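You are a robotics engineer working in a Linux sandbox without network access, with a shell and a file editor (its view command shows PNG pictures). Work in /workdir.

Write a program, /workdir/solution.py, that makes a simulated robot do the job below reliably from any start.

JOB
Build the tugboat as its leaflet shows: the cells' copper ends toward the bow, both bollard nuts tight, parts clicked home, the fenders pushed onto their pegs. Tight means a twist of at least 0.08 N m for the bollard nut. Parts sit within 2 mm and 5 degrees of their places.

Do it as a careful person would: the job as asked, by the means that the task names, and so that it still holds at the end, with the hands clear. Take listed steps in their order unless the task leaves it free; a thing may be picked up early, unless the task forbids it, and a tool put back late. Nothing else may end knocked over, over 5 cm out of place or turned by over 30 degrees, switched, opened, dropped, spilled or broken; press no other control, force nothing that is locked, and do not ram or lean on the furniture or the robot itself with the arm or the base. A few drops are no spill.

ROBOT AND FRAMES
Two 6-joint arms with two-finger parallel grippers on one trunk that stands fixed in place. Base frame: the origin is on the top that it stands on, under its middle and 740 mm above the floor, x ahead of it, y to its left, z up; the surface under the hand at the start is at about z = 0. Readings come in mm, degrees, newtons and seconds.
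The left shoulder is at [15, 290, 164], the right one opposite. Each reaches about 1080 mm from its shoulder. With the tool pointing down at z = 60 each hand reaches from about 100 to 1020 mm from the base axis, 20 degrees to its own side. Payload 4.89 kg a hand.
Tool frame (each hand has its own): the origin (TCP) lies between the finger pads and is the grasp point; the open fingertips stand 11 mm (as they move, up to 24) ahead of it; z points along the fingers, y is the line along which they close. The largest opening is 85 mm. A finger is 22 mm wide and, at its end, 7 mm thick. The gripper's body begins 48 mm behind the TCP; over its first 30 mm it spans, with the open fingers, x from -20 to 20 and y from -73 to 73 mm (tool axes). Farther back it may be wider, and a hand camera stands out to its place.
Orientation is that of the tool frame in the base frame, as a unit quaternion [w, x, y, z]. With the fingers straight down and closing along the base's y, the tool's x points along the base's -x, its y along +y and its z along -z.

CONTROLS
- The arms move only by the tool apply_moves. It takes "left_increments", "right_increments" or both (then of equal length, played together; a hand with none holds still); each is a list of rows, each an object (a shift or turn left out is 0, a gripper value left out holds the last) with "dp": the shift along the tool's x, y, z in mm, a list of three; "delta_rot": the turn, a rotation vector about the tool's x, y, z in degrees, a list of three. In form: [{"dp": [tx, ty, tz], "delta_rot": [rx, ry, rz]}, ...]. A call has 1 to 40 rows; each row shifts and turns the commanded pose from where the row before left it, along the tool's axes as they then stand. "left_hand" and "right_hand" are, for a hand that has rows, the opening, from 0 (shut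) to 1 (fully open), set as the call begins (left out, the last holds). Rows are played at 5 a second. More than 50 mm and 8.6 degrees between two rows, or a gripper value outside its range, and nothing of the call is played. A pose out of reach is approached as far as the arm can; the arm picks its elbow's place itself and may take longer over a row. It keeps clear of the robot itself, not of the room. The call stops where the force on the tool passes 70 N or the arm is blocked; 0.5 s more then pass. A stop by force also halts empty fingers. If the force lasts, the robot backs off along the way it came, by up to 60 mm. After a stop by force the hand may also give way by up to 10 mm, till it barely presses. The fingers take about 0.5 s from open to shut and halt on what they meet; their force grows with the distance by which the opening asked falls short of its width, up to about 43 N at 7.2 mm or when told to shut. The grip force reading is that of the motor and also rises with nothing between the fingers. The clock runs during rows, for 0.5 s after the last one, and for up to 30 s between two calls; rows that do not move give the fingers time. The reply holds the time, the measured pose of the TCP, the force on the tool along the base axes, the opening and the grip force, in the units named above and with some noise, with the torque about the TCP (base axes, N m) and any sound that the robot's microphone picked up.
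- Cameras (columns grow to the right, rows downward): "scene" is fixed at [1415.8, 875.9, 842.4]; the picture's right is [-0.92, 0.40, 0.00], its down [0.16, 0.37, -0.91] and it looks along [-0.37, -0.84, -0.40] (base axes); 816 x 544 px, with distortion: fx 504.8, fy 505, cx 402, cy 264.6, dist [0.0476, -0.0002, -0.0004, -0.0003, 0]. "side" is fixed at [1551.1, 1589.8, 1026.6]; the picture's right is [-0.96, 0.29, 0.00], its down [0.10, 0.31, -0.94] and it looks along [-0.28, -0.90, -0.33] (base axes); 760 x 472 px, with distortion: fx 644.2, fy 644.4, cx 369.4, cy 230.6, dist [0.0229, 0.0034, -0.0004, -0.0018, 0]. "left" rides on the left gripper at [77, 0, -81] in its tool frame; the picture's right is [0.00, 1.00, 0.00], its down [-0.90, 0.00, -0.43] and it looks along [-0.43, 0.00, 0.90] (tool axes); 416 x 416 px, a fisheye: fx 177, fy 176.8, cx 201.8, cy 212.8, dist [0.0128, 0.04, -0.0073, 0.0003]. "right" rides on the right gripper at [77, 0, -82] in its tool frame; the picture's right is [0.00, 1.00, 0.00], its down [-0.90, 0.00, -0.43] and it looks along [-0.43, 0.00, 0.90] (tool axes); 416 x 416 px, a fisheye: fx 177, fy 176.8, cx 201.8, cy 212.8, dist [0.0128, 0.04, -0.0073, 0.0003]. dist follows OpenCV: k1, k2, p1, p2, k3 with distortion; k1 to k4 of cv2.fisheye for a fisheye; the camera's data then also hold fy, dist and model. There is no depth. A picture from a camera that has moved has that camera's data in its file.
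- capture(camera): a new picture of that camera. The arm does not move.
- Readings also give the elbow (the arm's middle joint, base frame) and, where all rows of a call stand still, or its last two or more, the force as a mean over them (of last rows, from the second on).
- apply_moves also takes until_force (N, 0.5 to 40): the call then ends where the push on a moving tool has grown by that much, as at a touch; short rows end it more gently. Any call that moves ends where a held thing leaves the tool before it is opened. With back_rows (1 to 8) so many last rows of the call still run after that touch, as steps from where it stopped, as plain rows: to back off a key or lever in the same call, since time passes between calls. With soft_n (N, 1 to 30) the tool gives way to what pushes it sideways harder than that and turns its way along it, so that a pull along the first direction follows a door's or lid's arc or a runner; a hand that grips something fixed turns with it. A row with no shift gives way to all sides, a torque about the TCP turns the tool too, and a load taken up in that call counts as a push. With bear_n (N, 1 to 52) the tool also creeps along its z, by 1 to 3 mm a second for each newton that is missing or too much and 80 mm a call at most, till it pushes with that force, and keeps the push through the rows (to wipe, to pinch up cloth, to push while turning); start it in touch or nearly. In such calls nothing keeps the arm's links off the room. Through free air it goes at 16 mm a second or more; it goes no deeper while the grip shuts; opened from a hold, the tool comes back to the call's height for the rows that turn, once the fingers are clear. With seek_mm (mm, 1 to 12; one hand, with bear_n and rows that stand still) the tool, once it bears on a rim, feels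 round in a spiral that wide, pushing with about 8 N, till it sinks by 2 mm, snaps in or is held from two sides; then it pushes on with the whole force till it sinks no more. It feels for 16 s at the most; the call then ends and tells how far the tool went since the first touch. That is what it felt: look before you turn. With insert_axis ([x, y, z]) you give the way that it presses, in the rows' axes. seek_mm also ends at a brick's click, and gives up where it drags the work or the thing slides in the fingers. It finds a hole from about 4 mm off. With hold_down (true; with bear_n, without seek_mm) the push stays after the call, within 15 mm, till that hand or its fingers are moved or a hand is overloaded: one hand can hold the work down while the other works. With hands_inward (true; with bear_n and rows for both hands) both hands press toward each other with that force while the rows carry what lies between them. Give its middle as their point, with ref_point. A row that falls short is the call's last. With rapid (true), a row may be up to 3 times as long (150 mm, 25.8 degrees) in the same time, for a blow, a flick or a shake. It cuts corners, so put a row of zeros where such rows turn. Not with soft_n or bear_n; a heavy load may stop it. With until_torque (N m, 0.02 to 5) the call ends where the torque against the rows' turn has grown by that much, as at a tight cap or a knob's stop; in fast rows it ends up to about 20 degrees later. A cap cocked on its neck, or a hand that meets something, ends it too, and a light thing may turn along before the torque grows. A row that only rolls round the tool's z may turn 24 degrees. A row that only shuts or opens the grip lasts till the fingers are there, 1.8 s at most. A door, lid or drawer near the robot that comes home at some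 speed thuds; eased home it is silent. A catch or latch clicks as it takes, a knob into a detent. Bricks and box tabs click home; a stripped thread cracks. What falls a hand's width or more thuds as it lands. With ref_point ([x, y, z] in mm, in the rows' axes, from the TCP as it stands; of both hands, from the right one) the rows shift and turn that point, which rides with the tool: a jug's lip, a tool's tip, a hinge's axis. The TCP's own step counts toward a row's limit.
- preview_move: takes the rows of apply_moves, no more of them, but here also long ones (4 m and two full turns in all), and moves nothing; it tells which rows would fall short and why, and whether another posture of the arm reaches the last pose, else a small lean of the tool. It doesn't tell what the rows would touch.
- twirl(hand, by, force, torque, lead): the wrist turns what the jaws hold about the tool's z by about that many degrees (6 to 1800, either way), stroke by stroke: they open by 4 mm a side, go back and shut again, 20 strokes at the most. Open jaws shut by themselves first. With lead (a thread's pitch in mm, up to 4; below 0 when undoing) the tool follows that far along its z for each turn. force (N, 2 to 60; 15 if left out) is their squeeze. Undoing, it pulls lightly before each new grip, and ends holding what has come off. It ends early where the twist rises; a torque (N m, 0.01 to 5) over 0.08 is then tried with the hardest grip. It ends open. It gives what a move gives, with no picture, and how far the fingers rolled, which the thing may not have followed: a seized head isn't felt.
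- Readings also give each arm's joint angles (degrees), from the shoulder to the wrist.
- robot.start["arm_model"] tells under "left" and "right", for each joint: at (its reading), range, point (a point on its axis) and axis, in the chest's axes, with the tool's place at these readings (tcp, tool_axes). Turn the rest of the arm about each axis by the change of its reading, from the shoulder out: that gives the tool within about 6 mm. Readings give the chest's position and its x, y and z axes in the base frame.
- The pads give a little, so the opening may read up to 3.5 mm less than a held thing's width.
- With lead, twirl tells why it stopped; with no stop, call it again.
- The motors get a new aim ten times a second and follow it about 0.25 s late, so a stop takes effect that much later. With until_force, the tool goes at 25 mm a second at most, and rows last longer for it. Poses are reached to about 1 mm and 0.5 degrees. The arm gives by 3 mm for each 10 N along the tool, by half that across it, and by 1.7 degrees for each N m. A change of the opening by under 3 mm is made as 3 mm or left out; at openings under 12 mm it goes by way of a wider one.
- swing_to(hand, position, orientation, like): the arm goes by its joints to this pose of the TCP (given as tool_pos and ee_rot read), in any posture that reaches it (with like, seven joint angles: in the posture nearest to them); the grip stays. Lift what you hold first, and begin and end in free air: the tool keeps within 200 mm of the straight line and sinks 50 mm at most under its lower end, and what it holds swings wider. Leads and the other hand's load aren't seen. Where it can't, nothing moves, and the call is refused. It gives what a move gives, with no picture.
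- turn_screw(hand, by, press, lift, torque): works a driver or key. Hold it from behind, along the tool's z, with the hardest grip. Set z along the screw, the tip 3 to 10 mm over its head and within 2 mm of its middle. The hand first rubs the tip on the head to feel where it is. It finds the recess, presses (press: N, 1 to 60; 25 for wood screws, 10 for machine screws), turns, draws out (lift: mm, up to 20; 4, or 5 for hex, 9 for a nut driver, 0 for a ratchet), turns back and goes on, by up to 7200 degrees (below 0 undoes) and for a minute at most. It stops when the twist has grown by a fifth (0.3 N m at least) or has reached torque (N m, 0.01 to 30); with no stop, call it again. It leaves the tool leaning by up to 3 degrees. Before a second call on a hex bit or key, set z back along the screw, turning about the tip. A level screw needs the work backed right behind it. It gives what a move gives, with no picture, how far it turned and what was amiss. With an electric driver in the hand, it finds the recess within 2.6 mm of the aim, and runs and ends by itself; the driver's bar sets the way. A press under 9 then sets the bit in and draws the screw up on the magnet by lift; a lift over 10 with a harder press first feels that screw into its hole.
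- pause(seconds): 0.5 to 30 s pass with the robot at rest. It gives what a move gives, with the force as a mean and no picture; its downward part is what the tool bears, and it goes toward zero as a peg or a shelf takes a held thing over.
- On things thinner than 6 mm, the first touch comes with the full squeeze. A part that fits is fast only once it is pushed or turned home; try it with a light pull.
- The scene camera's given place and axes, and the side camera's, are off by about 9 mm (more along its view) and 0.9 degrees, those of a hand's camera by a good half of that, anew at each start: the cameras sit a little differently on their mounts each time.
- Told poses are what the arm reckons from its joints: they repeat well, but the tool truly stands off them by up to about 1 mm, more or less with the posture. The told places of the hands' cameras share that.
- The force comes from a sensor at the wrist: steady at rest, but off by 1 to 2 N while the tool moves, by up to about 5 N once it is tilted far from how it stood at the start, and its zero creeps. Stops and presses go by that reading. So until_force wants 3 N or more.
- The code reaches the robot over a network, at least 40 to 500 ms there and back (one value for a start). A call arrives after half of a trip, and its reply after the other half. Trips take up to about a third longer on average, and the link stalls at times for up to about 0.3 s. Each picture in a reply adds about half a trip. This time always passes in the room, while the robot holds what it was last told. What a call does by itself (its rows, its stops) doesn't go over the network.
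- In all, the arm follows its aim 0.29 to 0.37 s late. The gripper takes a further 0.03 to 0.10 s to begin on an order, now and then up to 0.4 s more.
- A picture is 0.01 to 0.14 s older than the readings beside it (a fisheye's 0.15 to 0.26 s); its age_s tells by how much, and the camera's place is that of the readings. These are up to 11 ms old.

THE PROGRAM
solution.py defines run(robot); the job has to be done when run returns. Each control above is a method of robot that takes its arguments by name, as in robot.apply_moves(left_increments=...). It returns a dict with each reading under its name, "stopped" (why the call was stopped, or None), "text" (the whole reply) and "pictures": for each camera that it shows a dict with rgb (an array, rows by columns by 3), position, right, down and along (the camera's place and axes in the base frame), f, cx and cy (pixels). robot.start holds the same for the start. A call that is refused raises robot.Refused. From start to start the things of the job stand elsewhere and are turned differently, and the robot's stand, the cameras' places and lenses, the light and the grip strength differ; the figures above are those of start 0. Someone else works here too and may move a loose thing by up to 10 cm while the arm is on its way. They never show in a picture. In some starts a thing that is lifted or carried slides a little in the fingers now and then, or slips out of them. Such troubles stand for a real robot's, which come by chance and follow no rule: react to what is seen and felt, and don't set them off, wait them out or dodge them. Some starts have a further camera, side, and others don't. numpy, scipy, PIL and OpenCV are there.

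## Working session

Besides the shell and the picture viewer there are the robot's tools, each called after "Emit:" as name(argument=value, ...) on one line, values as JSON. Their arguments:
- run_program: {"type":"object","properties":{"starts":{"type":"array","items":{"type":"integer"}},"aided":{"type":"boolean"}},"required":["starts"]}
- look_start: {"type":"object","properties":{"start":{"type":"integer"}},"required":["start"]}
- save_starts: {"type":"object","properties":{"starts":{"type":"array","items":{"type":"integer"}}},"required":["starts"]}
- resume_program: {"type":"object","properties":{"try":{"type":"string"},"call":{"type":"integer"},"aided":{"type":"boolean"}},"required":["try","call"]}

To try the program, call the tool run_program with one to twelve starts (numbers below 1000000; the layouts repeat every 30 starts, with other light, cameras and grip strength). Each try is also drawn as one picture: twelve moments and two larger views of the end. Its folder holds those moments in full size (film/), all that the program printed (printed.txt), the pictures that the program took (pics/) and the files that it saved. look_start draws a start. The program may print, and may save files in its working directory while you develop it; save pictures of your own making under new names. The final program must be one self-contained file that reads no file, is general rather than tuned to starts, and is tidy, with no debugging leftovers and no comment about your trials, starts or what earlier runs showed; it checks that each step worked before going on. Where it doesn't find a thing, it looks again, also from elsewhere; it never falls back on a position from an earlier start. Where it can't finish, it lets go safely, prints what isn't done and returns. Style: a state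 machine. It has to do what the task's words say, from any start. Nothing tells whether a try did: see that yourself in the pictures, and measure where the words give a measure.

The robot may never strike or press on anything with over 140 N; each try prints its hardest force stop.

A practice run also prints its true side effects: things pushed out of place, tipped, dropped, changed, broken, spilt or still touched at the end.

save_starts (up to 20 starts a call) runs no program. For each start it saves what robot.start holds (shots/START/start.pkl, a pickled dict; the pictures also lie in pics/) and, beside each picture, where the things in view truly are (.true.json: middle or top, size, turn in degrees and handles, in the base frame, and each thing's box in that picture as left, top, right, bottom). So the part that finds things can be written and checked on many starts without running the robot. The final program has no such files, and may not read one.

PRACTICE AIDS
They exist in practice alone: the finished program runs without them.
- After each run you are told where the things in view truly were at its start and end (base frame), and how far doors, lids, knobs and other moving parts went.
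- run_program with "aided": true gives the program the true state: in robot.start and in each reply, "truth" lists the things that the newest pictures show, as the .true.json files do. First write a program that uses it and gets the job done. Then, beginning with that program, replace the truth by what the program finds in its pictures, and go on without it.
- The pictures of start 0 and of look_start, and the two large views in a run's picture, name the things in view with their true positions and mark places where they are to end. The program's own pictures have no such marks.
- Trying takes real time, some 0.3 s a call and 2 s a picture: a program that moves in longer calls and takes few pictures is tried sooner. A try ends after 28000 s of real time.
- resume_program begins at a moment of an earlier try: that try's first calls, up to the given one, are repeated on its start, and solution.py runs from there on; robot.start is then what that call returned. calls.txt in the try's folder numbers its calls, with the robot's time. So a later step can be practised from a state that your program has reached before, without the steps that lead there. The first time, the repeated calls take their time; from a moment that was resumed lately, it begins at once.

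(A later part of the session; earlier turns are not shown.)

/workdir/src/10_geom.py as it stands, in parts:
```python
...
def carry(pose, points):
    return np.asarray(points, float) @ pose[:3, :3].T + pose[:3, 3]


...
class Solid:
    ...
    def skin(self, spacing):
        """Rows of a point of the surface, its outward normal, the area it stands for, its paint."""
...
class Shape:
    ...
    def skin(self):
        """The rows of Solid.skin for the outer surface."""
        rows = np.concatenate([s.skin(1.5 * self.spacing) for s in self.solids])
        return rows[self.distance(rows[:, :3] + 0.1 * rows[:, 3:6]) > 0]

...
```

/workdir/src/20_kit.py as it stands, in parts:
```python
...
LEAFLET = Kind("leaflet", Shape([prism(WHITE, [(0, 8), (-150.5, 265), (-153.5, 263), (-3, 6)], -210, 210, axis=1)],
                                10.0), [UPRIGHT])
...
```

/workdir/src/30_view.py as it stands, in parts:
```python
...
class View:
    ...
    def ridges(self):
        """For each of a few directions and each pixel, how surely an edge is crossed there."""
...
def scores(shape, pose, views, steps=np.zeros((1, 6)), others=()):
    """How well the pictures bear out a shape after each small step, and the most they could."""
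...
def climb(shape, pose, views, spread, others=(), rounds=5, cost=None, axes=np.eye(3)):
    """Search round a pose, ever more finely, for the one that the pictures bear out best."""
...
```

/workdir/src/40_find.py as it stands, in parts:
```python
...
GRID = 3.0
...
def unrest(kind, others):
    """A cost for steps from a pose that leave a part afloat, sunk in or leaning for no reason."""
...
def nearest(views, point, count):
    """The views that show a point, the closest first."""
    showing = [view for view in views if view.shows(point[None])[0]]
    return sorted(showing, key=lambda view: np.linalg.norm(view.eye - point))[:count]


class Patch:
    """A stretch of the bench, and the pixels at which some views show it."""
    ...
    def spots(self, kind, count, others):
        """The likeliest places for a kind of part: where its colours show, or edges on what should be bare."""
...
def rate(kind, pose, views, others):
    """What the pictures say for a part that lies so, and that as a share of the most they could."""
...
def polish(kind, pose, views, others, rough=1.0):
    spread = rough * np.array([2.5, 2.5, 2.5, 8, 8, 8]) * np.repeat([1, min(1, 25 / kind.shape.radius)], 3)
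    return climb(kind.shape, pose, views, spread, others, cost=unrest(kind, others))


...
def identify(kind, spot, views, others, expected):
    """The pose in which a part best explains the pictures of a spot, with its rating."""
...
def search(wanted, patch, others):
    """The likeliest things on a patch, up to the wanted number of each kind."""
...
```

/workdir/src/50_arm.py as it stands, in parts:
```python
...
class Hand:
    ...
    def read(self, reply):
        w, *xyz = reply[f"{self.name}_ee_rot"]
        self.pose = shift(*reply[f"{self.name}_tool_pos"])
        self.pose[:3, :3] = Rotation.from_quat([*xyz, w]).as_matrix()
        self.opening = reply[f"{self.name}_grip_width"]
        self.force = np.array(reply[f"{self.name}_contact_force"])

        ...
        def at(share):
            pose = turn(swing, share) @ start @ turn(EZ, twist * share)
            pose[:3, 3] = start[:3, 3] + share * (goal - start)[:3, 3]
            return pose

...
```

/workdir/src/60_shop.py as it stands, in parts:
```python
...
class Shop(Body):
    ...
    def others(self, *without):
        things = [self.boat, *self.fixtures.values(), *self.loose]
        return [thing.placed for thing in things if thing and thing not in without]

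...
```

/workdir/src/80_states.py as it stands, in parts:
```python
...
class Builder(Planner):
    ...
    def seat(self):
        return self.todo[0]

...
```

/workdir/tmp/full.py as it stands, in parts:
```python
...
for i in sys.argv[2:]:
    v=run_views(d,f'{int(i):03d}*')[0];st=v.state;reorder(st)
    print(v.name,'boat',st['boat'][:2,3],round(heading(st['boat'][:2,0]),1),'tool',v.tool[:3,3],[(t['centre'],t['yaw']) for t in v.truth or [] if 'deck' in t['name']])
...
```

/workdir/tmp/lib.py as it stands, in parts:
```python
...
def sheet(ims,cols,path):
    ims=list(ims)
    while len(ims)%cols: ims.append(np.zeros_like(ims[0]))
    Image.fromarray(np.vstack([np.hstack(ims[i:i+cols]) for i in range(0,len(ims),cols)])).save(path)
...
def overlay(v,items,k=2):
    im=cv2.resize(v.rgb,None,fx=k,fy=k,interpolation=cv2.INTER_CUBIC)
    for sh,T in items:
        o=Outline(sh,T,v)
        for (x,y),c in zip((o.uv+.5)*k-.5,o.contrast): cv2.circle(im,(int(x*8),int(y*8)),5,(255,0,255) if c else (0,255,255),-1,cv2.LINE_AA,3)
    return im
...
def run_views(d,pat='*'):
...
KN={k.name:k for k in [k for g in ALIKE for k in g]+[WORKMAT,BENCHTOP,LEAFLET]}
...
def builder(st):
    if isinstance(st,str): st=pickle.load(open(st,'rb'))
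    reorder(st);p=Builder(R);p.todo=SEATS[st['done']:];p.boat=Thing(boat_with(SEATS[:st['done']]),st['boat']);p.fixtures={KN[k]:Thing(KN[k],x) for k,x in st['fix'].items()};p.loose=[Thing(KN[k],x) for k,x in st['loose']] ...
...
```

View /workdir/tmp/a.png

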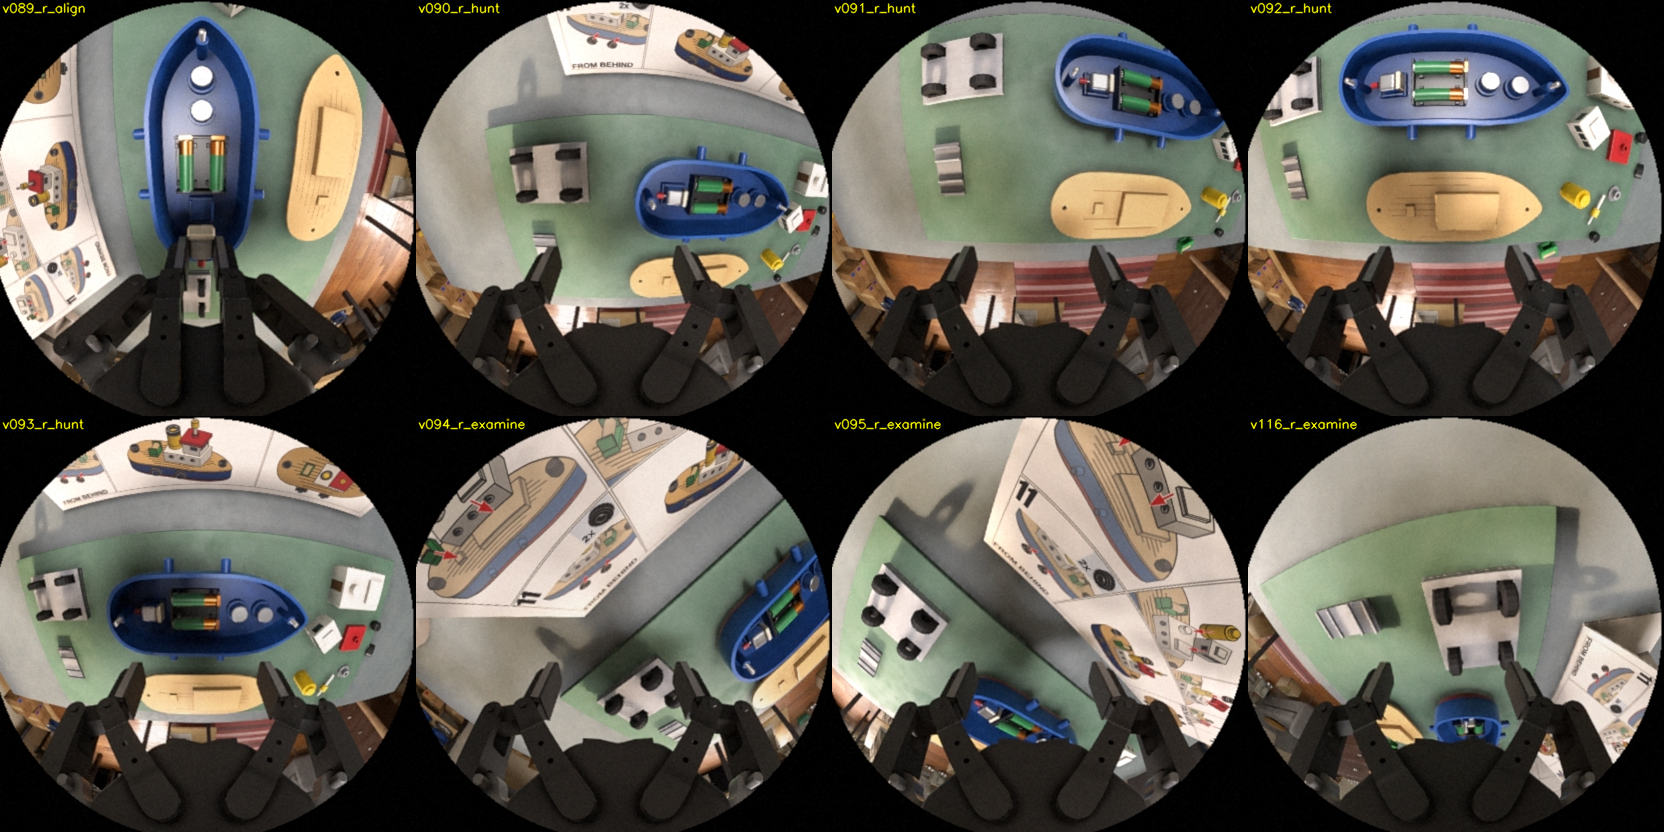

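```bash
cd /workdir; export OMP_NUM_THREADS=1 OPENBLAS_NUM_THREADS=1; sed -n 260,390p src/30_view.py; sed -n 1,93p src/40_find.py
```

```text
        self.across = unit(way[:, ::-1] * (1, -1))
        self.contrast = paints[0, seen] != paints[1, seen]

    def equations(self, view, reach, about):
        """Rows, pixel errors and weights that tie a small motion about a point to the picture."""
        error, sure = view.find_edges(self.uv, self.across, reach)
        gradient = np.einsum("ni,nij->nj", self.across, self.flow)
        rows = np.hstack([gradient, np.radians(np.cross(self.points - about, gradient))])
        return rows, error, sure * np.where(self.contrast, 1.0, 0.35) / (1 + (error / (0.3 * reach)) ** 2)


def displaced(uv, flow, levers, steps):
    """The pixels of points after each of many small motions."""
    motion = np.concatenate([flow, np.radians(np.cross(levers[:, None], flow))], axis=2)
    moves = steps.astype(np.float32) @ motion.reshape(-1, 6).T.astype(np.float32)
    return uv.astype(np.float32) + moves.reshape(len(steps), -1, 2)


def scores(shape, pose, views, steps=np.zeros((1, 6)), others=()):
    """How well the pictures bear out a shape after each small step, and the most they could."""
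    about = carry(pose, shape.middle)
    total, most = np.zeros(len(steps)), 0.0
    for view in views:
        edge = Outline(shape, pose, view, others)
        cells = view.cells(displaced(edge.uv, edge.flow, edge.points - about, steps))
        way = np.rint(np.arctan2(edge.across[:, 1], edge.across[:, 0]) / np.pi * view.WAYS).astype(int)
        weight, bar = edge.length * np.where(edge.contrast, 1, 0.5), np.where(edge.contrast, 0.4, 0.25)
        total += (view.ridges[way % view.WAYS, cells] / np.float32(255) - bar) @ weight
        most += (1 - bar) @ weight

        eye = carry(inverse(pose), view.eye)
        skin = shape.skin[((eye - shape.skin[:, :3]) * shape.skin[:, 3:6]).sum(1) > 0]
        thinning = 1 + len(skin) // 400
        skin = skin[::thinning]
        points = carry(pose, skin[:, :3])
        seen = view.sees(points, others) & ~hidden(points, view.eye, shape, pose) & (skin[:, 7] != ANY)
        skin, points = skin[seen], points[seen]
        uv, flow = view.flow(points)
        normals = skin[:, 3:6] @ pose[:3, :3].T
        pixels = np.abs((np.cross(flow[:, 0], flow[:, 1]) * normals).sum(1)) * skin[:, 6] * thinning
        cells = view.cells(displaced(uv, flow, points - about, steps))
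        pixels *= min(0.1, 0.3 * edge.length.sum() / (pixels.sum() + 1))
        paints, behind = skin[:, 7].astype(int), view.backdrop(others)[1][view.cells(uv)]
        total += view.odds(paints, cells, others) @ pixels
        most += np.select([behind == paints, (behind == BENCH) & (paints == STEEL)], [0, 0.6], 2) @ pixels
    return total, most


def blotchiness(shape, pose, views, middle, reach, others):
    """How uneven the pictures' colours are within each face of a placed shape, and in the ground round it."""
    disc = np.array([uv for uv in itertools.product(np.linspace(-reach, reach, 64), repeat=2) if np.hypot(*uv) < reach])
    total = 0.0
    for view in views:
        sideways = unit(np.cross(middle - view.eye, view.pose[:3, 1]))
        points = middle + disc @ np.array([sideways, np.cross(unit(middle - view.eye), sideways)])
        points = points[view.shows(points)]
        uv, eye, rays = view.pixels(points), carry(inverse(pose), view.eye), unit(points - view.eye) @ pose[:3, :3]
        behind, labels = (layer[view.cells(uv)] for layer in view.backdrop(others))
        depths, labels = shape.cast(eye, rays)[0], labels.astype(int)
        met = depths < behind + 4
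        labels[met] = NOTHING + 1 + shape.faces(eye + rays[met] * depths[met, None])
        colours = np.log(sample(view.smooth, uv) + 15)
        colours += 6 * (colours - colours.mean(1, keepdims=True))
        means = np.column_stack([np.bincount(labels, channel) / np.bincount(labels).clip(1) for channel in colours.T])
        total += np.log(np.linalg.norm(colours - means[labels], axis=1).sum() + 1)
    return total


def fit(shape, pose, views, slack, others=(), reaches=(2.5, 2, 1.5), axes=np.eye(3)):
    """Draw a pose onto the pictures' edges. Slack is how far it may go along and about the axes."""
    frame = np.kron(np.eye(2), axes)
    prior = frame @ np.diag(3 / np.square(slack)) @ frame.T
    gone = np.zeros(6)
    for reach in reaches:
        about = carry(pose, shape.middle)
        normal, pull = prior.copy(), -prior @ gone
        for view in views:
            rows, error, weight = Outline(shape, pose, view, others).equations(view, reach, about)
            normal += (rows.T * weight) @ rows
            pull += rows.T @ (weight * error)
        step = np.linalg.solve(normal, pull)
        pose, gone = nudge(pose, step, about), gone + step
    return pose


def climb(shape, pose, views, spread, others=(), rounds=5, cost=None, axes=np.eye(3)):
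    """Search round a pose, ever more finely, for the one that the pictures bear out best."""
    dice = np.random.default_rng(0)
    for level in range(rounds):
        throws = dice.normal(size=(400, 6)) * (dice.random((400, 6)) < 0.7) * np.sign(spread)
        throws[0] = 0
        steps = (throws * spread * 0.65 ** level) @ np.kron(np.eye(2), axes.T)
        total, most = scores(shape, pose, views, steps, others)
        if cost:
            total = total - most * cost(pose, steps)
        best = np.argsort(-total)[:8]
        alike = best[(np.abs(throws[best] - throws[best[0]]) <= 1.5).all(1)]
        pose = nudge(pose, steps[alike].mean(0), carry(pose, shape.middle))
    return pose


def calibrate(shape, pose, views):
    """Correct a camera's mount from its views of a standing thing, and return that thing's pose."""
    camera, about = views[0].camera, carry(pose, shape.middle)
    slack = np.array([20, 20, 0.3, 0.02, 0.02, 10, 6, 6, 6, 1, 1, 1])
    marks = shape.corners[::20]
    seen = [climb(shape, pose, [view], [8, 8, 5, 1, 1, 1.5], rounds=7) for view in views]
    pixels = np.array([view.pixels(carry(place, marks)) for view, place in zip(views, seen)])

    def misses(step):
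        camera.mount = nudge(np.eye(4), step[6:], np.zeros(3))
        points = carry(nudge(pose, step[:6], about), marks)
        return np.append(np.array([view.pixels(points) for view in views]) - pixels, step / slack)

    gone = least_squares(misses, np.zeros(12), loss="soft_l1", x_scale=slack).x
    misses(gone)
    pose = nudge(pose, gone[:6], about)
    prior = np.diag(3 / slack ** 2)
    for reach in (4, 3, 2.5, 2, 2, 1.5, 1.5):
        about = carry(pose, shape.middle)
        normal, pull = prior.copy(), -prior @ gone
        for view in views:
            rows, error, weight = Outline(shape, pose, view).equations(view, reach, about)
            from_eye = rows[:, 3:] + np.radians(np.cross(about - view.eye, rows[:, :3]))
            rows = np.hstack([rows, -rows[:, :3] @ view.pose[:3, :3], -from_eye @ view.pose[:3, :3]])
            normal += (rows.T * weight) @ rows
            pull += rows.T @ (weight * error)
        step = np.linalg.solve(normal, pull)
        pose, gone = nudge(pose, step[:6], about), gone + step
        camera.mount = camera.mount @ nudge(np.eye(4), step[6:], np.zeros(3))
    return pose

# ---------------------------------------------------------------------------------------------
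# Finding things
# ---------------------------------------------------------------------------------------------

GRID = 3.0
SURE = 0.3


@dataclass(eq=False)
class Thing:
    kind: Kind
    pose: np.ndarray

    @property
    def placed(self):
        return self.kind.shape, self.pose

    @property
    def middle(self):
        return carry(self.pose, self.kind.shape.middle)

    def overlaps(self, other):
        return any(a.kind.shape.distance(carry(inverse(a.pose), b.middle[None]))[0] < 2
                   for a, b in ((self, other), (other, self)))


def ground(points, others):
    """The level and the paint of whatever is uppermost at each point's place on the bench."""
    eye = np.append(points[:, :2].mean(0), 2e4)
    rays = unit(points * (1, 1, 0) - eye)
    depths, paints = sight(eye, rays, others)
    return np.maximum(eye[2] + depths * rays[:, 2], 0), paints


def mismatch(kind, a, b):
    """The angle between two poses of a part, leaving out the turns that don't change it."""
    twins = [a] + [a @ twin for twin in kind.twins]
    if kind.round:
        return min(angle(twin[:3, 2], b[:3, 2]) for twin in twins)
    return min(np.linalg.norm(spin(inverse(twin) @ b)) for twin in twins)


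def guises(kind, pose):
    """All the poses that are the same to a part. Those of a round one begin with its y level."""
    twins = [pose] + [pose @ twin for twin in kind.twins]
    if not kind.round:
        return twins
    return [twin @ turn(EZ, heading(-twin[2, :2]) + roll) for twin in twins for roll in range(0, 360, 15)]


def resting(kind, down, yaw):
    """The pose of a part that lies on a level surface with its middle over the origin."""
    axis = np.cross(down, -EZ)
    tip = turn(unit(axis) if axis.any() else EX, angle(np.array(down, float), -EZ))
    pose = turn(EZ, yaw) @ tip @ shift(*-kind.shape.middle)
    return shift(z=-carry(pose, kind.shape.corners)[:, 2].min()) @ pose


@functools.lru_cache(maxsize=None)
def restings(kind):
    poses = []
    for down, yaw in itertools.product(kind.downs, range(0, 360, 30)):
        pose = resting(kind, down, yaw)
        if all(mismatch(kind, pose, other) > 12 for other in poses):
            poses.append(pose)
    return poses


def unrest(kind, others):
    """A cost for steps from a pose that leave a part afloat, sunk in or leaning for no reason."""
    def cost(pose, steps):
        points = carry(pose, kind.shape.cloud[::1 + len(kind.shape.cloud) // 250])
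        levels, _ = ground(points, others)
        turns = np.radians(steps[:, 3:])
        rise = steps[:, 2:3] + turns @ np.cross(points - carry(pose, kind.shape.middle), EZ).T
        gap = (points[:, 2] - levels + rise).min(1) / 3
        downs = unit(np.cross(turns, EZ) - EZ) @ pose[:3, :3]
        if kind.round:
            downs = np.column_stack([np.hypot(downs[:, 0], downs[:, 1]), 0 * gap, downs[:, 2]])
        known = unit(np.array(kind.downs, float))
        known = np.vstack([known, *(carry(twin, known) for twin in kind.twins)])
        lean = np.linalg.norm(downs[:, None] - known, axis=2).min(1) / (0.6 if np.ptp(levels) > 3 else 0.12)
        return 0.15 * gap ** 2 / (1 + gap ** 2) + 0.12 * lean ** 2 / (1 + lean ** 2)
    return cost


def nearest(views, point, count):
    """The views that show a point, the closest first."""
    showing = [view for view in views if view.shows(point[None])[0]]
    return sorted(showing, key=lambda view: np.linalg.norm(view.eye - point))[:count]
```

```bash
cd /workdir; export OMP_NUM_THREADS=1 OPENBLAS_NUM_THREADS=1; cat > tmp/t8.py <<'E'
exec(open('tmp/lib.py').read())
d=sys.argv[1];i=int(sys.argv[2]);at=np.array(eval(sys.argv[3]),float)
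V=[run_views(d,f'{k:03d}*')[0] for k in range(i,i+4)];p=builder(V[0].state);k=p.seat.kind;others=p.others()
print([v.name for v in V],k.name,'leaflet',p.fixtures[LEAFLET].pose[:3,3])
tr=[t for t in V[0].truth if t['name'].endswith(k.name)];print([(t['centre'],t['yaw'],t['tilt']) for t in tr])
patch=Patch(V,at[:2],(150,150),others,200)
for s in patch.spots(k,8,others)+[np.array(t['centre']) for t in tr]:
    vs=nearest(V,s,4);tot,sh,pose=identify(k,s,vs,others,[])
    print(s.round(),len(vs),'tot %.1f share %.2f'%(tot,sh),carry(pose,k.shape.middle).round(1),pose[2,:3].round(2),'unrest',unrest(k,others)(pose,np.zeros((1,6))))
pose=p.boat.pose@p.seat.pose
print('seat',rate(k,pose,V,others),unrest(k,others)(pose,np.zeros((1,6))),scores(k.shape,pose,V,others=others))
q=polish(k,pose,V,others);print('seat polished',rate(k,q,V,others),q[:3,3],unrest(k,others)(q,np.zeros((1,6))))
q=climb(k.shape,pose,V,(2,2,3,6,6,6),others);print('seat climbed',rate(k,q,V,others),q[:3,3],unrest(k,others)(q,np.zeros((1,6))),scores(k.shape,q,V,others=others))
E
timeout 500 python tmp/t8.py 026_start35 90 461,-82
```

```text
['v090_r_hunt', 'v091_r_hunt', 'v092_r_hunt', 'v093_r_hunt'] motor leaflet [314.14  -2.2    0.  ]
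[([460.0, -85.0, 31.0], 89.0, 7)]
[ 311. -145.   11.] 2 tot 45.2 share 0.23 [ 305.1 -141.7    6.4] [-0.06 -0.36  0.93] unrest [0.18]
[ 311. -169.   11.] 2 tot 46.0 share 0.21 [ 305.9 -155.8    7.5] [ 0.1  -0.34  0.93] unrest [0.18]
[ 404. -232.   19.] 3 tot -329.3 share -0.82 [ 407.7 -234.3   15.1] [-0.15 -0.98  0.1 ] unrest [0.16]
[ 311. -193.   11.] 2 tot 31.0 share 0.15 [ 305.  -183.3    6.4] [-0.01  0.32  0.95] unrest [0.18]
[ 311. -121.   12.] 2 tot 38.6 share 0.18 [ 297.2 -139.1   10.8] [-0.25  0.1   0.96] unrest [0.17]
[ 464. -232.   19.] 4 tot -398.9 share -0.83 [ 463.2 -237.3   12.4] [-0.07 -0.06  1.  ] unrest [0.15]
[512. -76.   9.] 4 tot -52.1 share -0.17 [510.6 -73.1  18.6] [ 0.05 -0.98  0.2 ] unrest [0.16]
[515. -13.   9.] 4 tot -44.4 share -0.15 [511.4 -13.1  15.4] [-0.03 -0.98  0.22] unrest [0.16]
[460. -85.  31.] 4 tot 490.0 share 0.52 [461.2 -85.3  31.5] [ 0.11 -0.02  0.99] unrest [0.]
seat (np.float64(354.28898211045646), np.float64(0.39091085771278283)) [0.06] (array([405.51]), np.float64(886.3165556040045))
seat polished (np.float64(490.66603755556116), np.float64(0.5186925454817766)) [461.22 -85.32  31.46] [0.]
seat climbed (np.float64(464.19545204781053), np.float64(0.4947224657949079)) [461.02 -85.17  30.59] [0.02] (array([483.69]), np.float64(918.2946685106622))
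```

```bash
cd /workdir; export OMP_NUM_THREADS=1 OPENBLAS_NUM_THREADS=1; grep -h "leaflet \[" runs/026_start{35,31,50,52,55,57,58}/trace.txt | cut -c1-100; cat > tmp/t9.py <<'E'
exec(open('tmp/lib.py').read())
d=sys.argv[1];ims=[]
for i in sys.argv[2:]:
    v=run_views(d,f'{int(i):03d}*')[0];st=v.state
    im=overlay(v,[(KN[k].shape,x) for k,x in st['fix'].items()],1);cv2.putText(im,v.name,(2,12),0,0.42,(255,255,0),1,cv2.LINE_AA);ims.append(im)
sheet(ims,min(len(ims),int(os.environ.get('C',4))),'tmp/a.png')
E
ls runs/026_start35 | grep -n "make_room"; python tmp/t9.py 026_start35 18 90 93 94
```

```text
  calibrate>survey v4 cpu12 leaflet [321.1 -51.4] -0.4
  make_room>choose v71 cpu1 leaflet [314.1  -2.2] -0.4
  put_leaflet_back>None v226 cpu0 leaflet [309.4 -52.4] -0.3
  calibrate>survey v4 cpu12 leaflet [ 314.9 -126.7] -6.3
  make_room>choose v43 cpu1 leaflet [312.9   1.3] -5.5
  put_leaflet_back>None v279 cpu0 leaflet [ 293.2 -122.9] -3.9
  calibrate>survey v4 cpu12 leaflet [339.6 -53.6] 0.0
  make_room>choose v99 cpu1 leaflet [334.3  -5.7] 0.0
  put_leaflet_back>None v179 cpu0 leaflet [331.1 -53. ] 0.0
  calibrate>survey v4 cpu12 leaflet [ 341.7 -198.1] -0.3
  make_room>choose v38 cpu1 leaflet [324.   -7.3] 0.7
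  put_leaflet_back>None v218 cpu1 leaflet [ 320.7 -195.2] 1.9
  calibrate>survey v4 cpu12 leaflet [ 311.2 -134.5] 1.0
  make_room>choose v47 cpu1 leaflet [295.    3.2] 1.3
  put_leaflet_back>None v213 cpu0 leaflet [ 285.  -131.9] 1.0
  calibrate>survey v4 cpu11 leaflet [262.6 -36.4] 1.1
  make_room>choose v33 cpu1 leaflet [262.5   4.7] 2.2
  put_leaflet_back>None v213 cpu0 leaflet [263.4 -36.3] 2.9
  calibrate>survey v4 cpu12 leaflet [261.1 -33.1] -0.1
  make_room>choose v36 cpu0 leaflet [264.2  -0.4] 2.0
  put_leaflet_back>None v222 cpu0 leaflet [265.5 -32.5] 2.7
95:v071_r_make_room.pkl
96:v072_r_make_room.pkl
```

View /workdir/tmp/a.png

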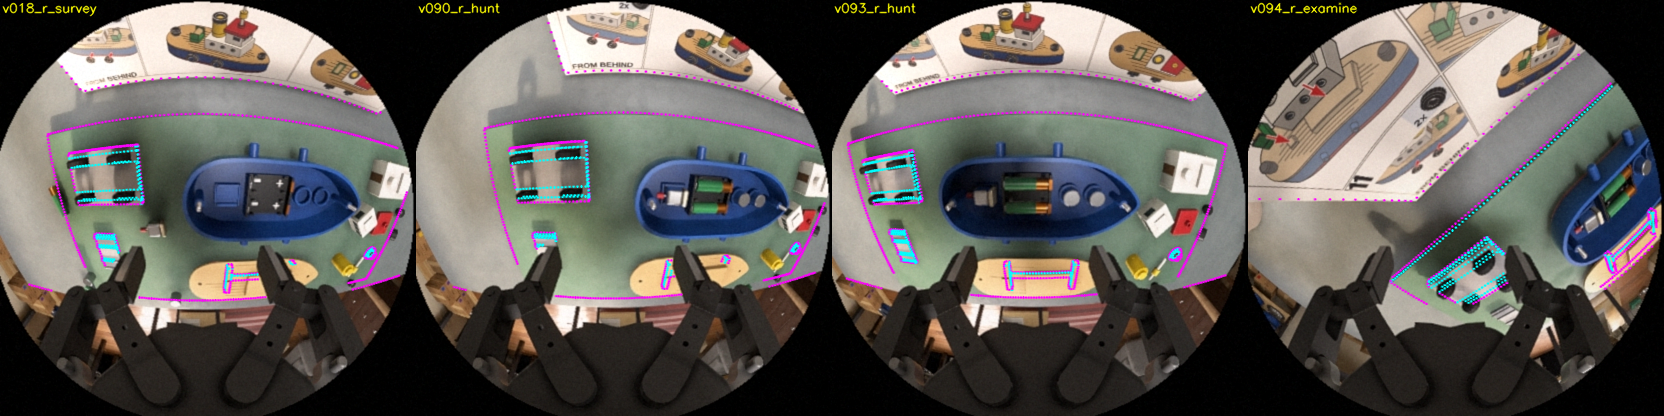

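```bash
cd /workdir; export OMP_NUM_THREADS=1 OPENBLAS_NUM_THREADS=1; cat > tmp/t10.py <<'E'
exec(open('tmp/lib.py').read())
def maps(self,kind,others):
    areas = np.bincount(kind.shape.skin[:, 7].astype(int), kind.shape.skin[:, 6])[:ANY]
    paints = np.flatnonzero(areas > 0.1 * areas.sum())[:, None]
    sums = np.tile([-0.05, 0.05, 0, 0.05], (len(self.points), 1));tex=np.zeros((len(self.points),4))
    for view, (seen, weight, cells) in zip(self.views, self.samples):
        odds, bare = view.odds(paints, cells, others).max(0).clip(-1), weight * view.bare(others)[cells]
        sums[seen] += np.column_stack([weight * odds, weight, bare * view.ridges[:, cells].max(0) / 255, bare])
        tex[seen]+=np.column_stack([view.rgb.reshape(-1,3)[cells]*weight[:,None],weight])
    sums[:, 0] /= sums[:, 1];raw=sums[:,0].copy()
    sums = cv2.GaussianBlur(sums.reshape(*self.size, 4), (0, 0), 0.33 * kind.shape.radius / GRID).reshape(-1, 4)
    f=lambda a:cv2.resize(cv2.applyColorMap(np.clip((a.reshape(self.size)+1)*80,0,255).astype(np.uint8),cv2.COLORMAP_JET)[...,::-1],None,fx=3,fy=3,interpolation=0)
    return [cv2.resize((tex[:,:3]/(tex[:,3:]+1e-6)).reshape(*self.size,3).astype(np.uint8),None,fx=3,fy=3),f(raw),f(sums[:,0]),f(2.5*sums[:,2]/sums[:,3]-1),f(sums[:,0]+2.5*sums[:,2]/sums[:,3])]
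ims=[]
for d,i,at in (('026_start35',90,(461,-82)),('026_start50',57,(461,27))):
    V=[run_views(d,f'{k:03d}*')[0] for k in range(i,i+4)];p=builder(V[0].state);k=p.seat.kind;others=p.others()
    ims+=maps(Patch(V,np.array(at),(150,150),others,200),k,others)
sheet(ims,5,'tmp/a.png')
E
timeout 500 python tmp/t10.py; timeout 200 python tmp/t8.py 026_start50 57 461,27
```

```text
['v057_r_hunt', 'v058_r_hunt', 'v059_r_hunt', 'v060_r_hunt'] slug leaflet [339.63 -53.61   0.  ]
[([461.0, 27.0, 30.0], 172.0, 23), ([462.0, 61.0, 26.0], -43.0, 0)]
[515. -18.   9.] 4 tot -52.3 share -0.31 [510.8 -20.8  16.7] [-0.24 -0.05  0.97] unrest [0.17]
[512.  39.   9.] 4 tot -48.5 share -0.29 [509.3  33.   15.4] [-0.16 -0.03  0.99] unrest [0.16]
[485.  99.   9.] 4 tot -32.8 share -0.28 [480.6  96.9  14.7] [-0.02  0.01  1.  ] unrest [0.15]
[515.   0.   9.] 4 tot 9.0 share 0.05 [517.8   3.8  10.1] [-0.91  0.39 -0.15] unrest [0.16]
[515. -69.   9.] 4 tot -46.6 share -0.25 [515.2 -64.   17.7] [-1.    0.05  0.02] unrest [0.15]
[515. -36.   9.] 4 tot -16.0 share -0.07 [519.  -34.2  16.3] [-0.99 -0.1   0.  ] unrest [0.15]
[497.  81.   9.] 4 tot -73.3 share -0.41 [488.2  81.2   9.6] [-0.99  0.13 -0.1 ] unrest [0.15]
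[506.  63.   9.] 4 tot -56.5 share -0.32 [501.3  63.4  16.4] [-0.14 -0.03  0.99] unrest [0.16]
[461.  27.  30.] 4 tot 99.7 share 0.21 [461.2  25.2  28.2] [0.12 0.12 0.99] unrest [0.13]
[462.  61.  26.] 4 tot -139.5 share -0.33 [461.6  61.2  47.9] [ 0.05 -0.02  1.  ] unrest [0.01]
seat (np.float64(-77.18848632791244), np.float64(-0.19905431803693185)) [0.] (array([-77.19]), np.float64(367.7759954626614))
seat polished (np.float64(80.57024444514485), np.float64(0.16186266792553383)) [462.39  27.1   29.63] [0.15]
seat climbed (np.float64(79.73479474408953), np.float64(0.16863690903757847)) [461.84  27.08  28.23] [0.15] (array([147.83]), np.float64(452.81935608960725))
```

View /workdir/tmp/a.png

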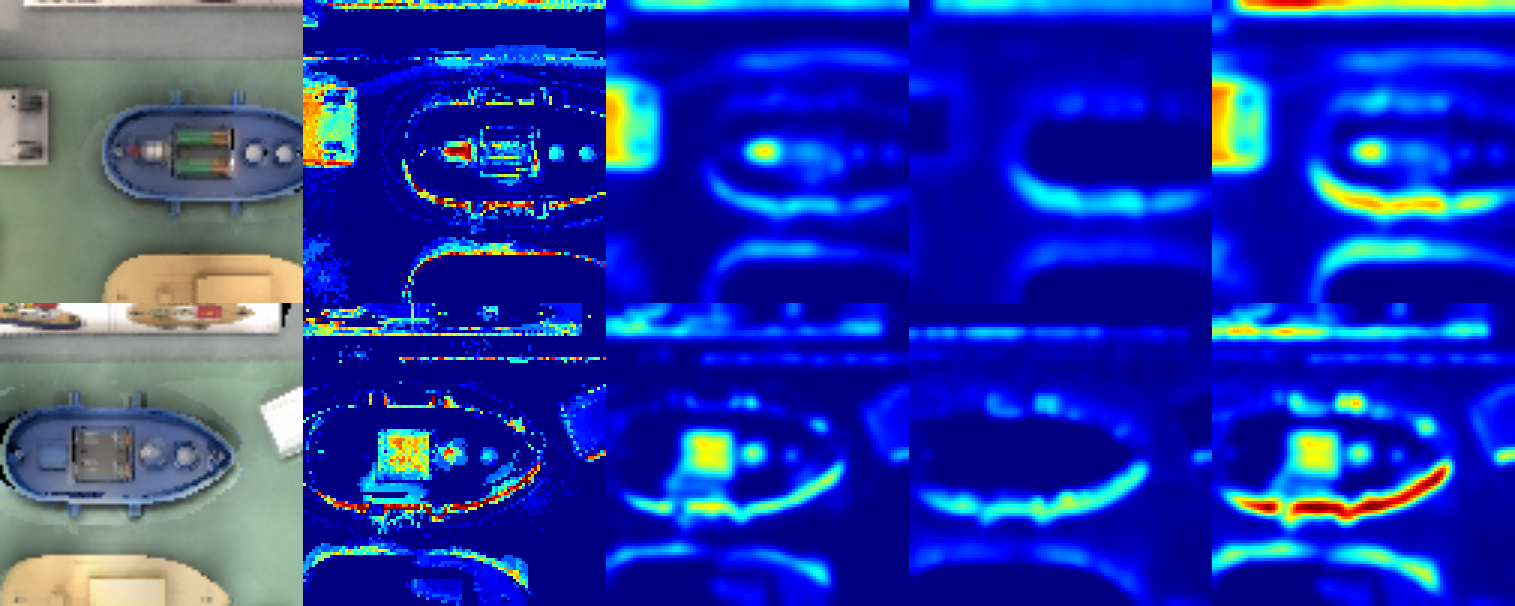

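```bash
cd /workdir; cat > tmp/ins2.py <<'E'
import glob,re,sys,collections
rows=collections.defaultdict(list)
for f in sorted(glob.glob('runs/02[1256]_*/trace.txt')+glob.glob('runs/02[7-9]_*/trace.txt')+glob.glob('runs/03*/trace.txt')):
    name=None;cur=None
    for l in open(f):
        if l.startswith('=='): name=' '.join(l.split()[2:]).split(' call')[0].split()[-1]
        if l.startswith('  align>insert'):
            m=re.search(r'dtrue \[(.*?)\]',l);cur=dict(run=f.split('/')[1],steps=[],d=m and m.group(1))
        elif cur is not None and re.match(r'    (feel|bear)',l) and ' err ' in l:
            e=[float(x) for x in re.search(r'err \[(.*?)\]',l).group(1).split()]
            cur['steps'].append((l.split()[0],e,'snap' in l,'TOUCH' in l))
        elif cur is not None and l.startswith('  check>'):
            m=re.search(r'true \[(.*?)\]',l);cur['true']=m and m.group(1);rows[name].append(cur);cur=None
        elif cur is not None and 'TROUBLE' in l: cur['true']='TROUBLE';rows[name].append(cur);cur=None
for k in sys.argv[1:]:
    print(k,len(rows[k]))
    import numpy as np
    for r in rows[k]:
        s=r['steps']
        if not s: continue
        print(' ',r['run'].replace('start',''),' '.join(f"{n[0]}{n[4:6]}{'s' if 'seek' in n else ''}:{e[2]:.1f}{'*' if c else ''}" for n,e,c,t in s),'xy',s[0][1][:2],'|',r['true'])
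E
python tmp/ins2.py slug | awk 'NR==1 || NR>20' | cut -c1-120
```

```text
slug 71
  022_33 f4.:7.1 b30:-1.6 b50:-3.2 xy [-0.1, 0.2] | -0.9  0.5 -0.2
  022_34 f4.:7.6 b30:-1.4 b50:-1.4 xy [0.1, -0.1] |  0.5  0.4 -0.3
  022_34 f4.:7.3 b30:-1.4 b50:-1.4 xy [0.2, -0.0] | -0.6 -0.  -0.3
  022_38 f4.:6.5 b30:-0.5 b50:-4.2 xy [0.4, 0.1] |  0.5  0.1 -0.2
  022_38 f4.:-0.6 b30:-1.3 b50:-3.6 xy [-0.2, -0.2] |  0.1  0.7 -0.2
  022_41 f4.:6.8 b30:-0.3 b50:-2.7 xy [-0.3, -0.1] |  0.2 -0.4  0.2
  022_41 f4.:0.3 b30:-0.3 b50:-2.5 xy [-0.3, 0.1] |  0.4 -0.4  0.2
  022_45 f4.:-0.4 b30:-2.0 b50:-2.2 xy [0.1, -0.2] |  0.2  0.2 -0.4
  022_45 f4.:-0.3 b30:-0.5 b50:-2.2 xy [-0.1, -0.3] | -0.  -0.1 -0.4
  022_47 f4.:7.9 b30:-0.9 b50:-1.0 xy [0.2, 0.1] |  0.   0.2 -0.5
  022_47 f4.:6.2 b30:-1.1 b50:-3.6 xy [-0.7, 0.2] | -0.   1.2 -0.5
  022_49 f4.:7.0 b30:-1.0 b50:-3.5 xy [-0.1, -0.2] | 0.  0.2 0. 
  022_49 f4.:0.1 b30:-0.2 b50:-1.6 xy [0.0, -0.3] | -0.7  0.2  0. 
  025_40 f4.:7.7 b30:-1.1 b50:-1.1 xy [-0.3, 0.0] | -0.5  0.2 -0.3
  025_40 f4.:7.3 b30:-0.7 b50:-1.5 xy [0.0, 0.2] | -0.2  0.8 -0.3
  025_42 f4.:-0.2 b30:-0.5 b50:-2.9 xy [0.4, 0.1] | -2.1  0.8 -0.2
  025_42 f4.:6.9 b30:-1.0 b50:-1.0 xy [-0.7, -0.1] | -1.4  0.5 -0.2
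  025_44 f4.:-0.7 b30:-0.9 b50:-4.4 xy [-0.2, 0.3] | -0.8 -0.3 -0.3
  025_46 f4.:9.0 b30:0.2 b50:-0.9 xy [0.4, 0.0] | -1.   0.5 -0.1
  025_46 f4.:0.1 b30:-0.9 b50:-3.1 xy [0.9, 0.4] | -0.3  1.  -0.1
  025_48 f4.:0.2 b30:-0.7 b50:-1.9 xy [0.3, -0.4] |  0.4 -0.9 -0. 
  025_48 f4.:-0.0 b30:-1.4 b50:-1.3 xy [0.2, 0.1] |  0.3 -0.1 -0. 
  025_50 f4.:6.8 b30:-2.1 b50:-2.1 xy [-0.2, 0.1] | -0.2  0.2 -0.1
  025_50 f4.:0.0 b30:-1.6 b50:-1.6 xy [0.3, -0.0] | -0.6 -0.4 -0.1
  025_52 f4.:2.1 b30:1.7 b50:-1.1 xy [0.5, 0.3] | -1.2  0.1 -0.2
  025_52 f4.:7.4 b30:-0.2 b50:-2.0 xy [0.1, 0.1] | -0.2 -0.3 -0.2
  025_53 f4.:-0.5 b30:-1.5 b50:-1.8 xy [-0.4, 0.1] | -1.9  0.5 -0.6
  025_53 f4.:-0.7 b30:-0.9 b50:-2.2 xy [0.2, -0.2] | -0.6  0.2 -0.6
  026_31 f4.:6.6 b30:-0.7 b50:-3.2 xy [-0.3, -0.5] |  0.1  0.4 -0.1
  026_31 f4.:-0.1 b30:-1.7 b50:-1.8 xy [0.3, 0.4] |  0.5  0.4 -0.1
  026_35 f4.:6.3 b30:-1.9 b50:-1.8 xy [-0.0, 0.1] |  0.2  0.3 -0.6
  026_35 f4.:1.1 b30:0.9 b50:-3.6 xy [0.3, -0.2] |  1.   0.1 -0.6
  026_44 f4.:-0.2 b30:-2.1 b50:-2.1 xy [0.2, 0.2] | -0.5 -0.6  0. 
  026_44 f4.:7.5 b30:-0.5 b50:-3.4 xy [-0.2, 0.4] | -0.8 -0.2  0. 
  026_46 f4.:7.0 b30:-1.0 b50:-1.0 xy [0.0, 0.2] | -0.5  1.  -0.1
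  026_46 f4.:7.2 b30:-0.8 b50:-2.7 xy [0.1, -0.5] | -0.5  0.6 -0.1
  026_50 f4.:6.8 b30:-1.0 b50:-0.9 xy [-1.4, 0.1] | -0.8  0.2 -0. 
  026_50 f4.:7.5 b30:-1.3 b50:-1.4 xy [-0.7, -0.3] | -2.8  0.8  4. 
  026_52 f4.:7.2 b30:-1.0 b50:-1.2 xy [-0.0, -0.3] | -0.1 -0.5 -0.1
  026_52 f4.:6.7 b30:-1.6 b50:-1.8 xy [0.3, -0.1] | -0.7  0.1 -0.1
  026_54 f4.:7.3 b30:-1.4 b50:-1.5 xy [-0.2, 0.4] | -1.  -0.4 -0. 
  026_54 f4.:6.8 b30:-0.3 b50:-2.6 xy [0.3, -0.8] | -1.2 -1.1 -0. 
  026_55 f4.:-0.4 b30:-2.1 b50:-3.1 xy [0.2, -0.7] | -0.1  0.3 -0.2
  026_55 f4.:-0.3 b30:-1.2 b50:-1.2 xy [-0.1, -0.0] |  0.9 -0.4 -0.2
  026_56 f4.:-0.2 b30:-1.6 b50:-1.6 xy [-0.1, -0.1] | -0.3  0.3 -0.1
  026_56 f4.:6.7 b30:-1.3 b50:-1.4 xy [0.0, 0.3] | -0.2 -0.  -0.1
  026_57 f4.:0.1 b30:-1.0 b50:-3.4 xy [0.1, -0.2] |  0.7  1.  -0.3
  026_57 f4.:6.3 b30:-1.3 b50:-3.3 xy [0.7, -0.4] |  0.3  0.3 -0.3
  026_58 f4.:6.6 b30:-1.9 b50:-3.6 xy [0.1, -0.6] | -0.3  0.9  0.1
  026_58 f4.:9.4 b30:2.0 b50:-3.1 xy [-0.1, 0.5] | 0.3 0.7 0.1
  026_59 f4.:-0.1 b30:-0.6 b50:-4.4 xy [-0.3, -0.3] | -0.1  0.4  0.2
  026_59 f4.:9.2 b30:1.1 b50:-2.7 xy [0.7, 0.3] | 0.3 1.  0.2
```

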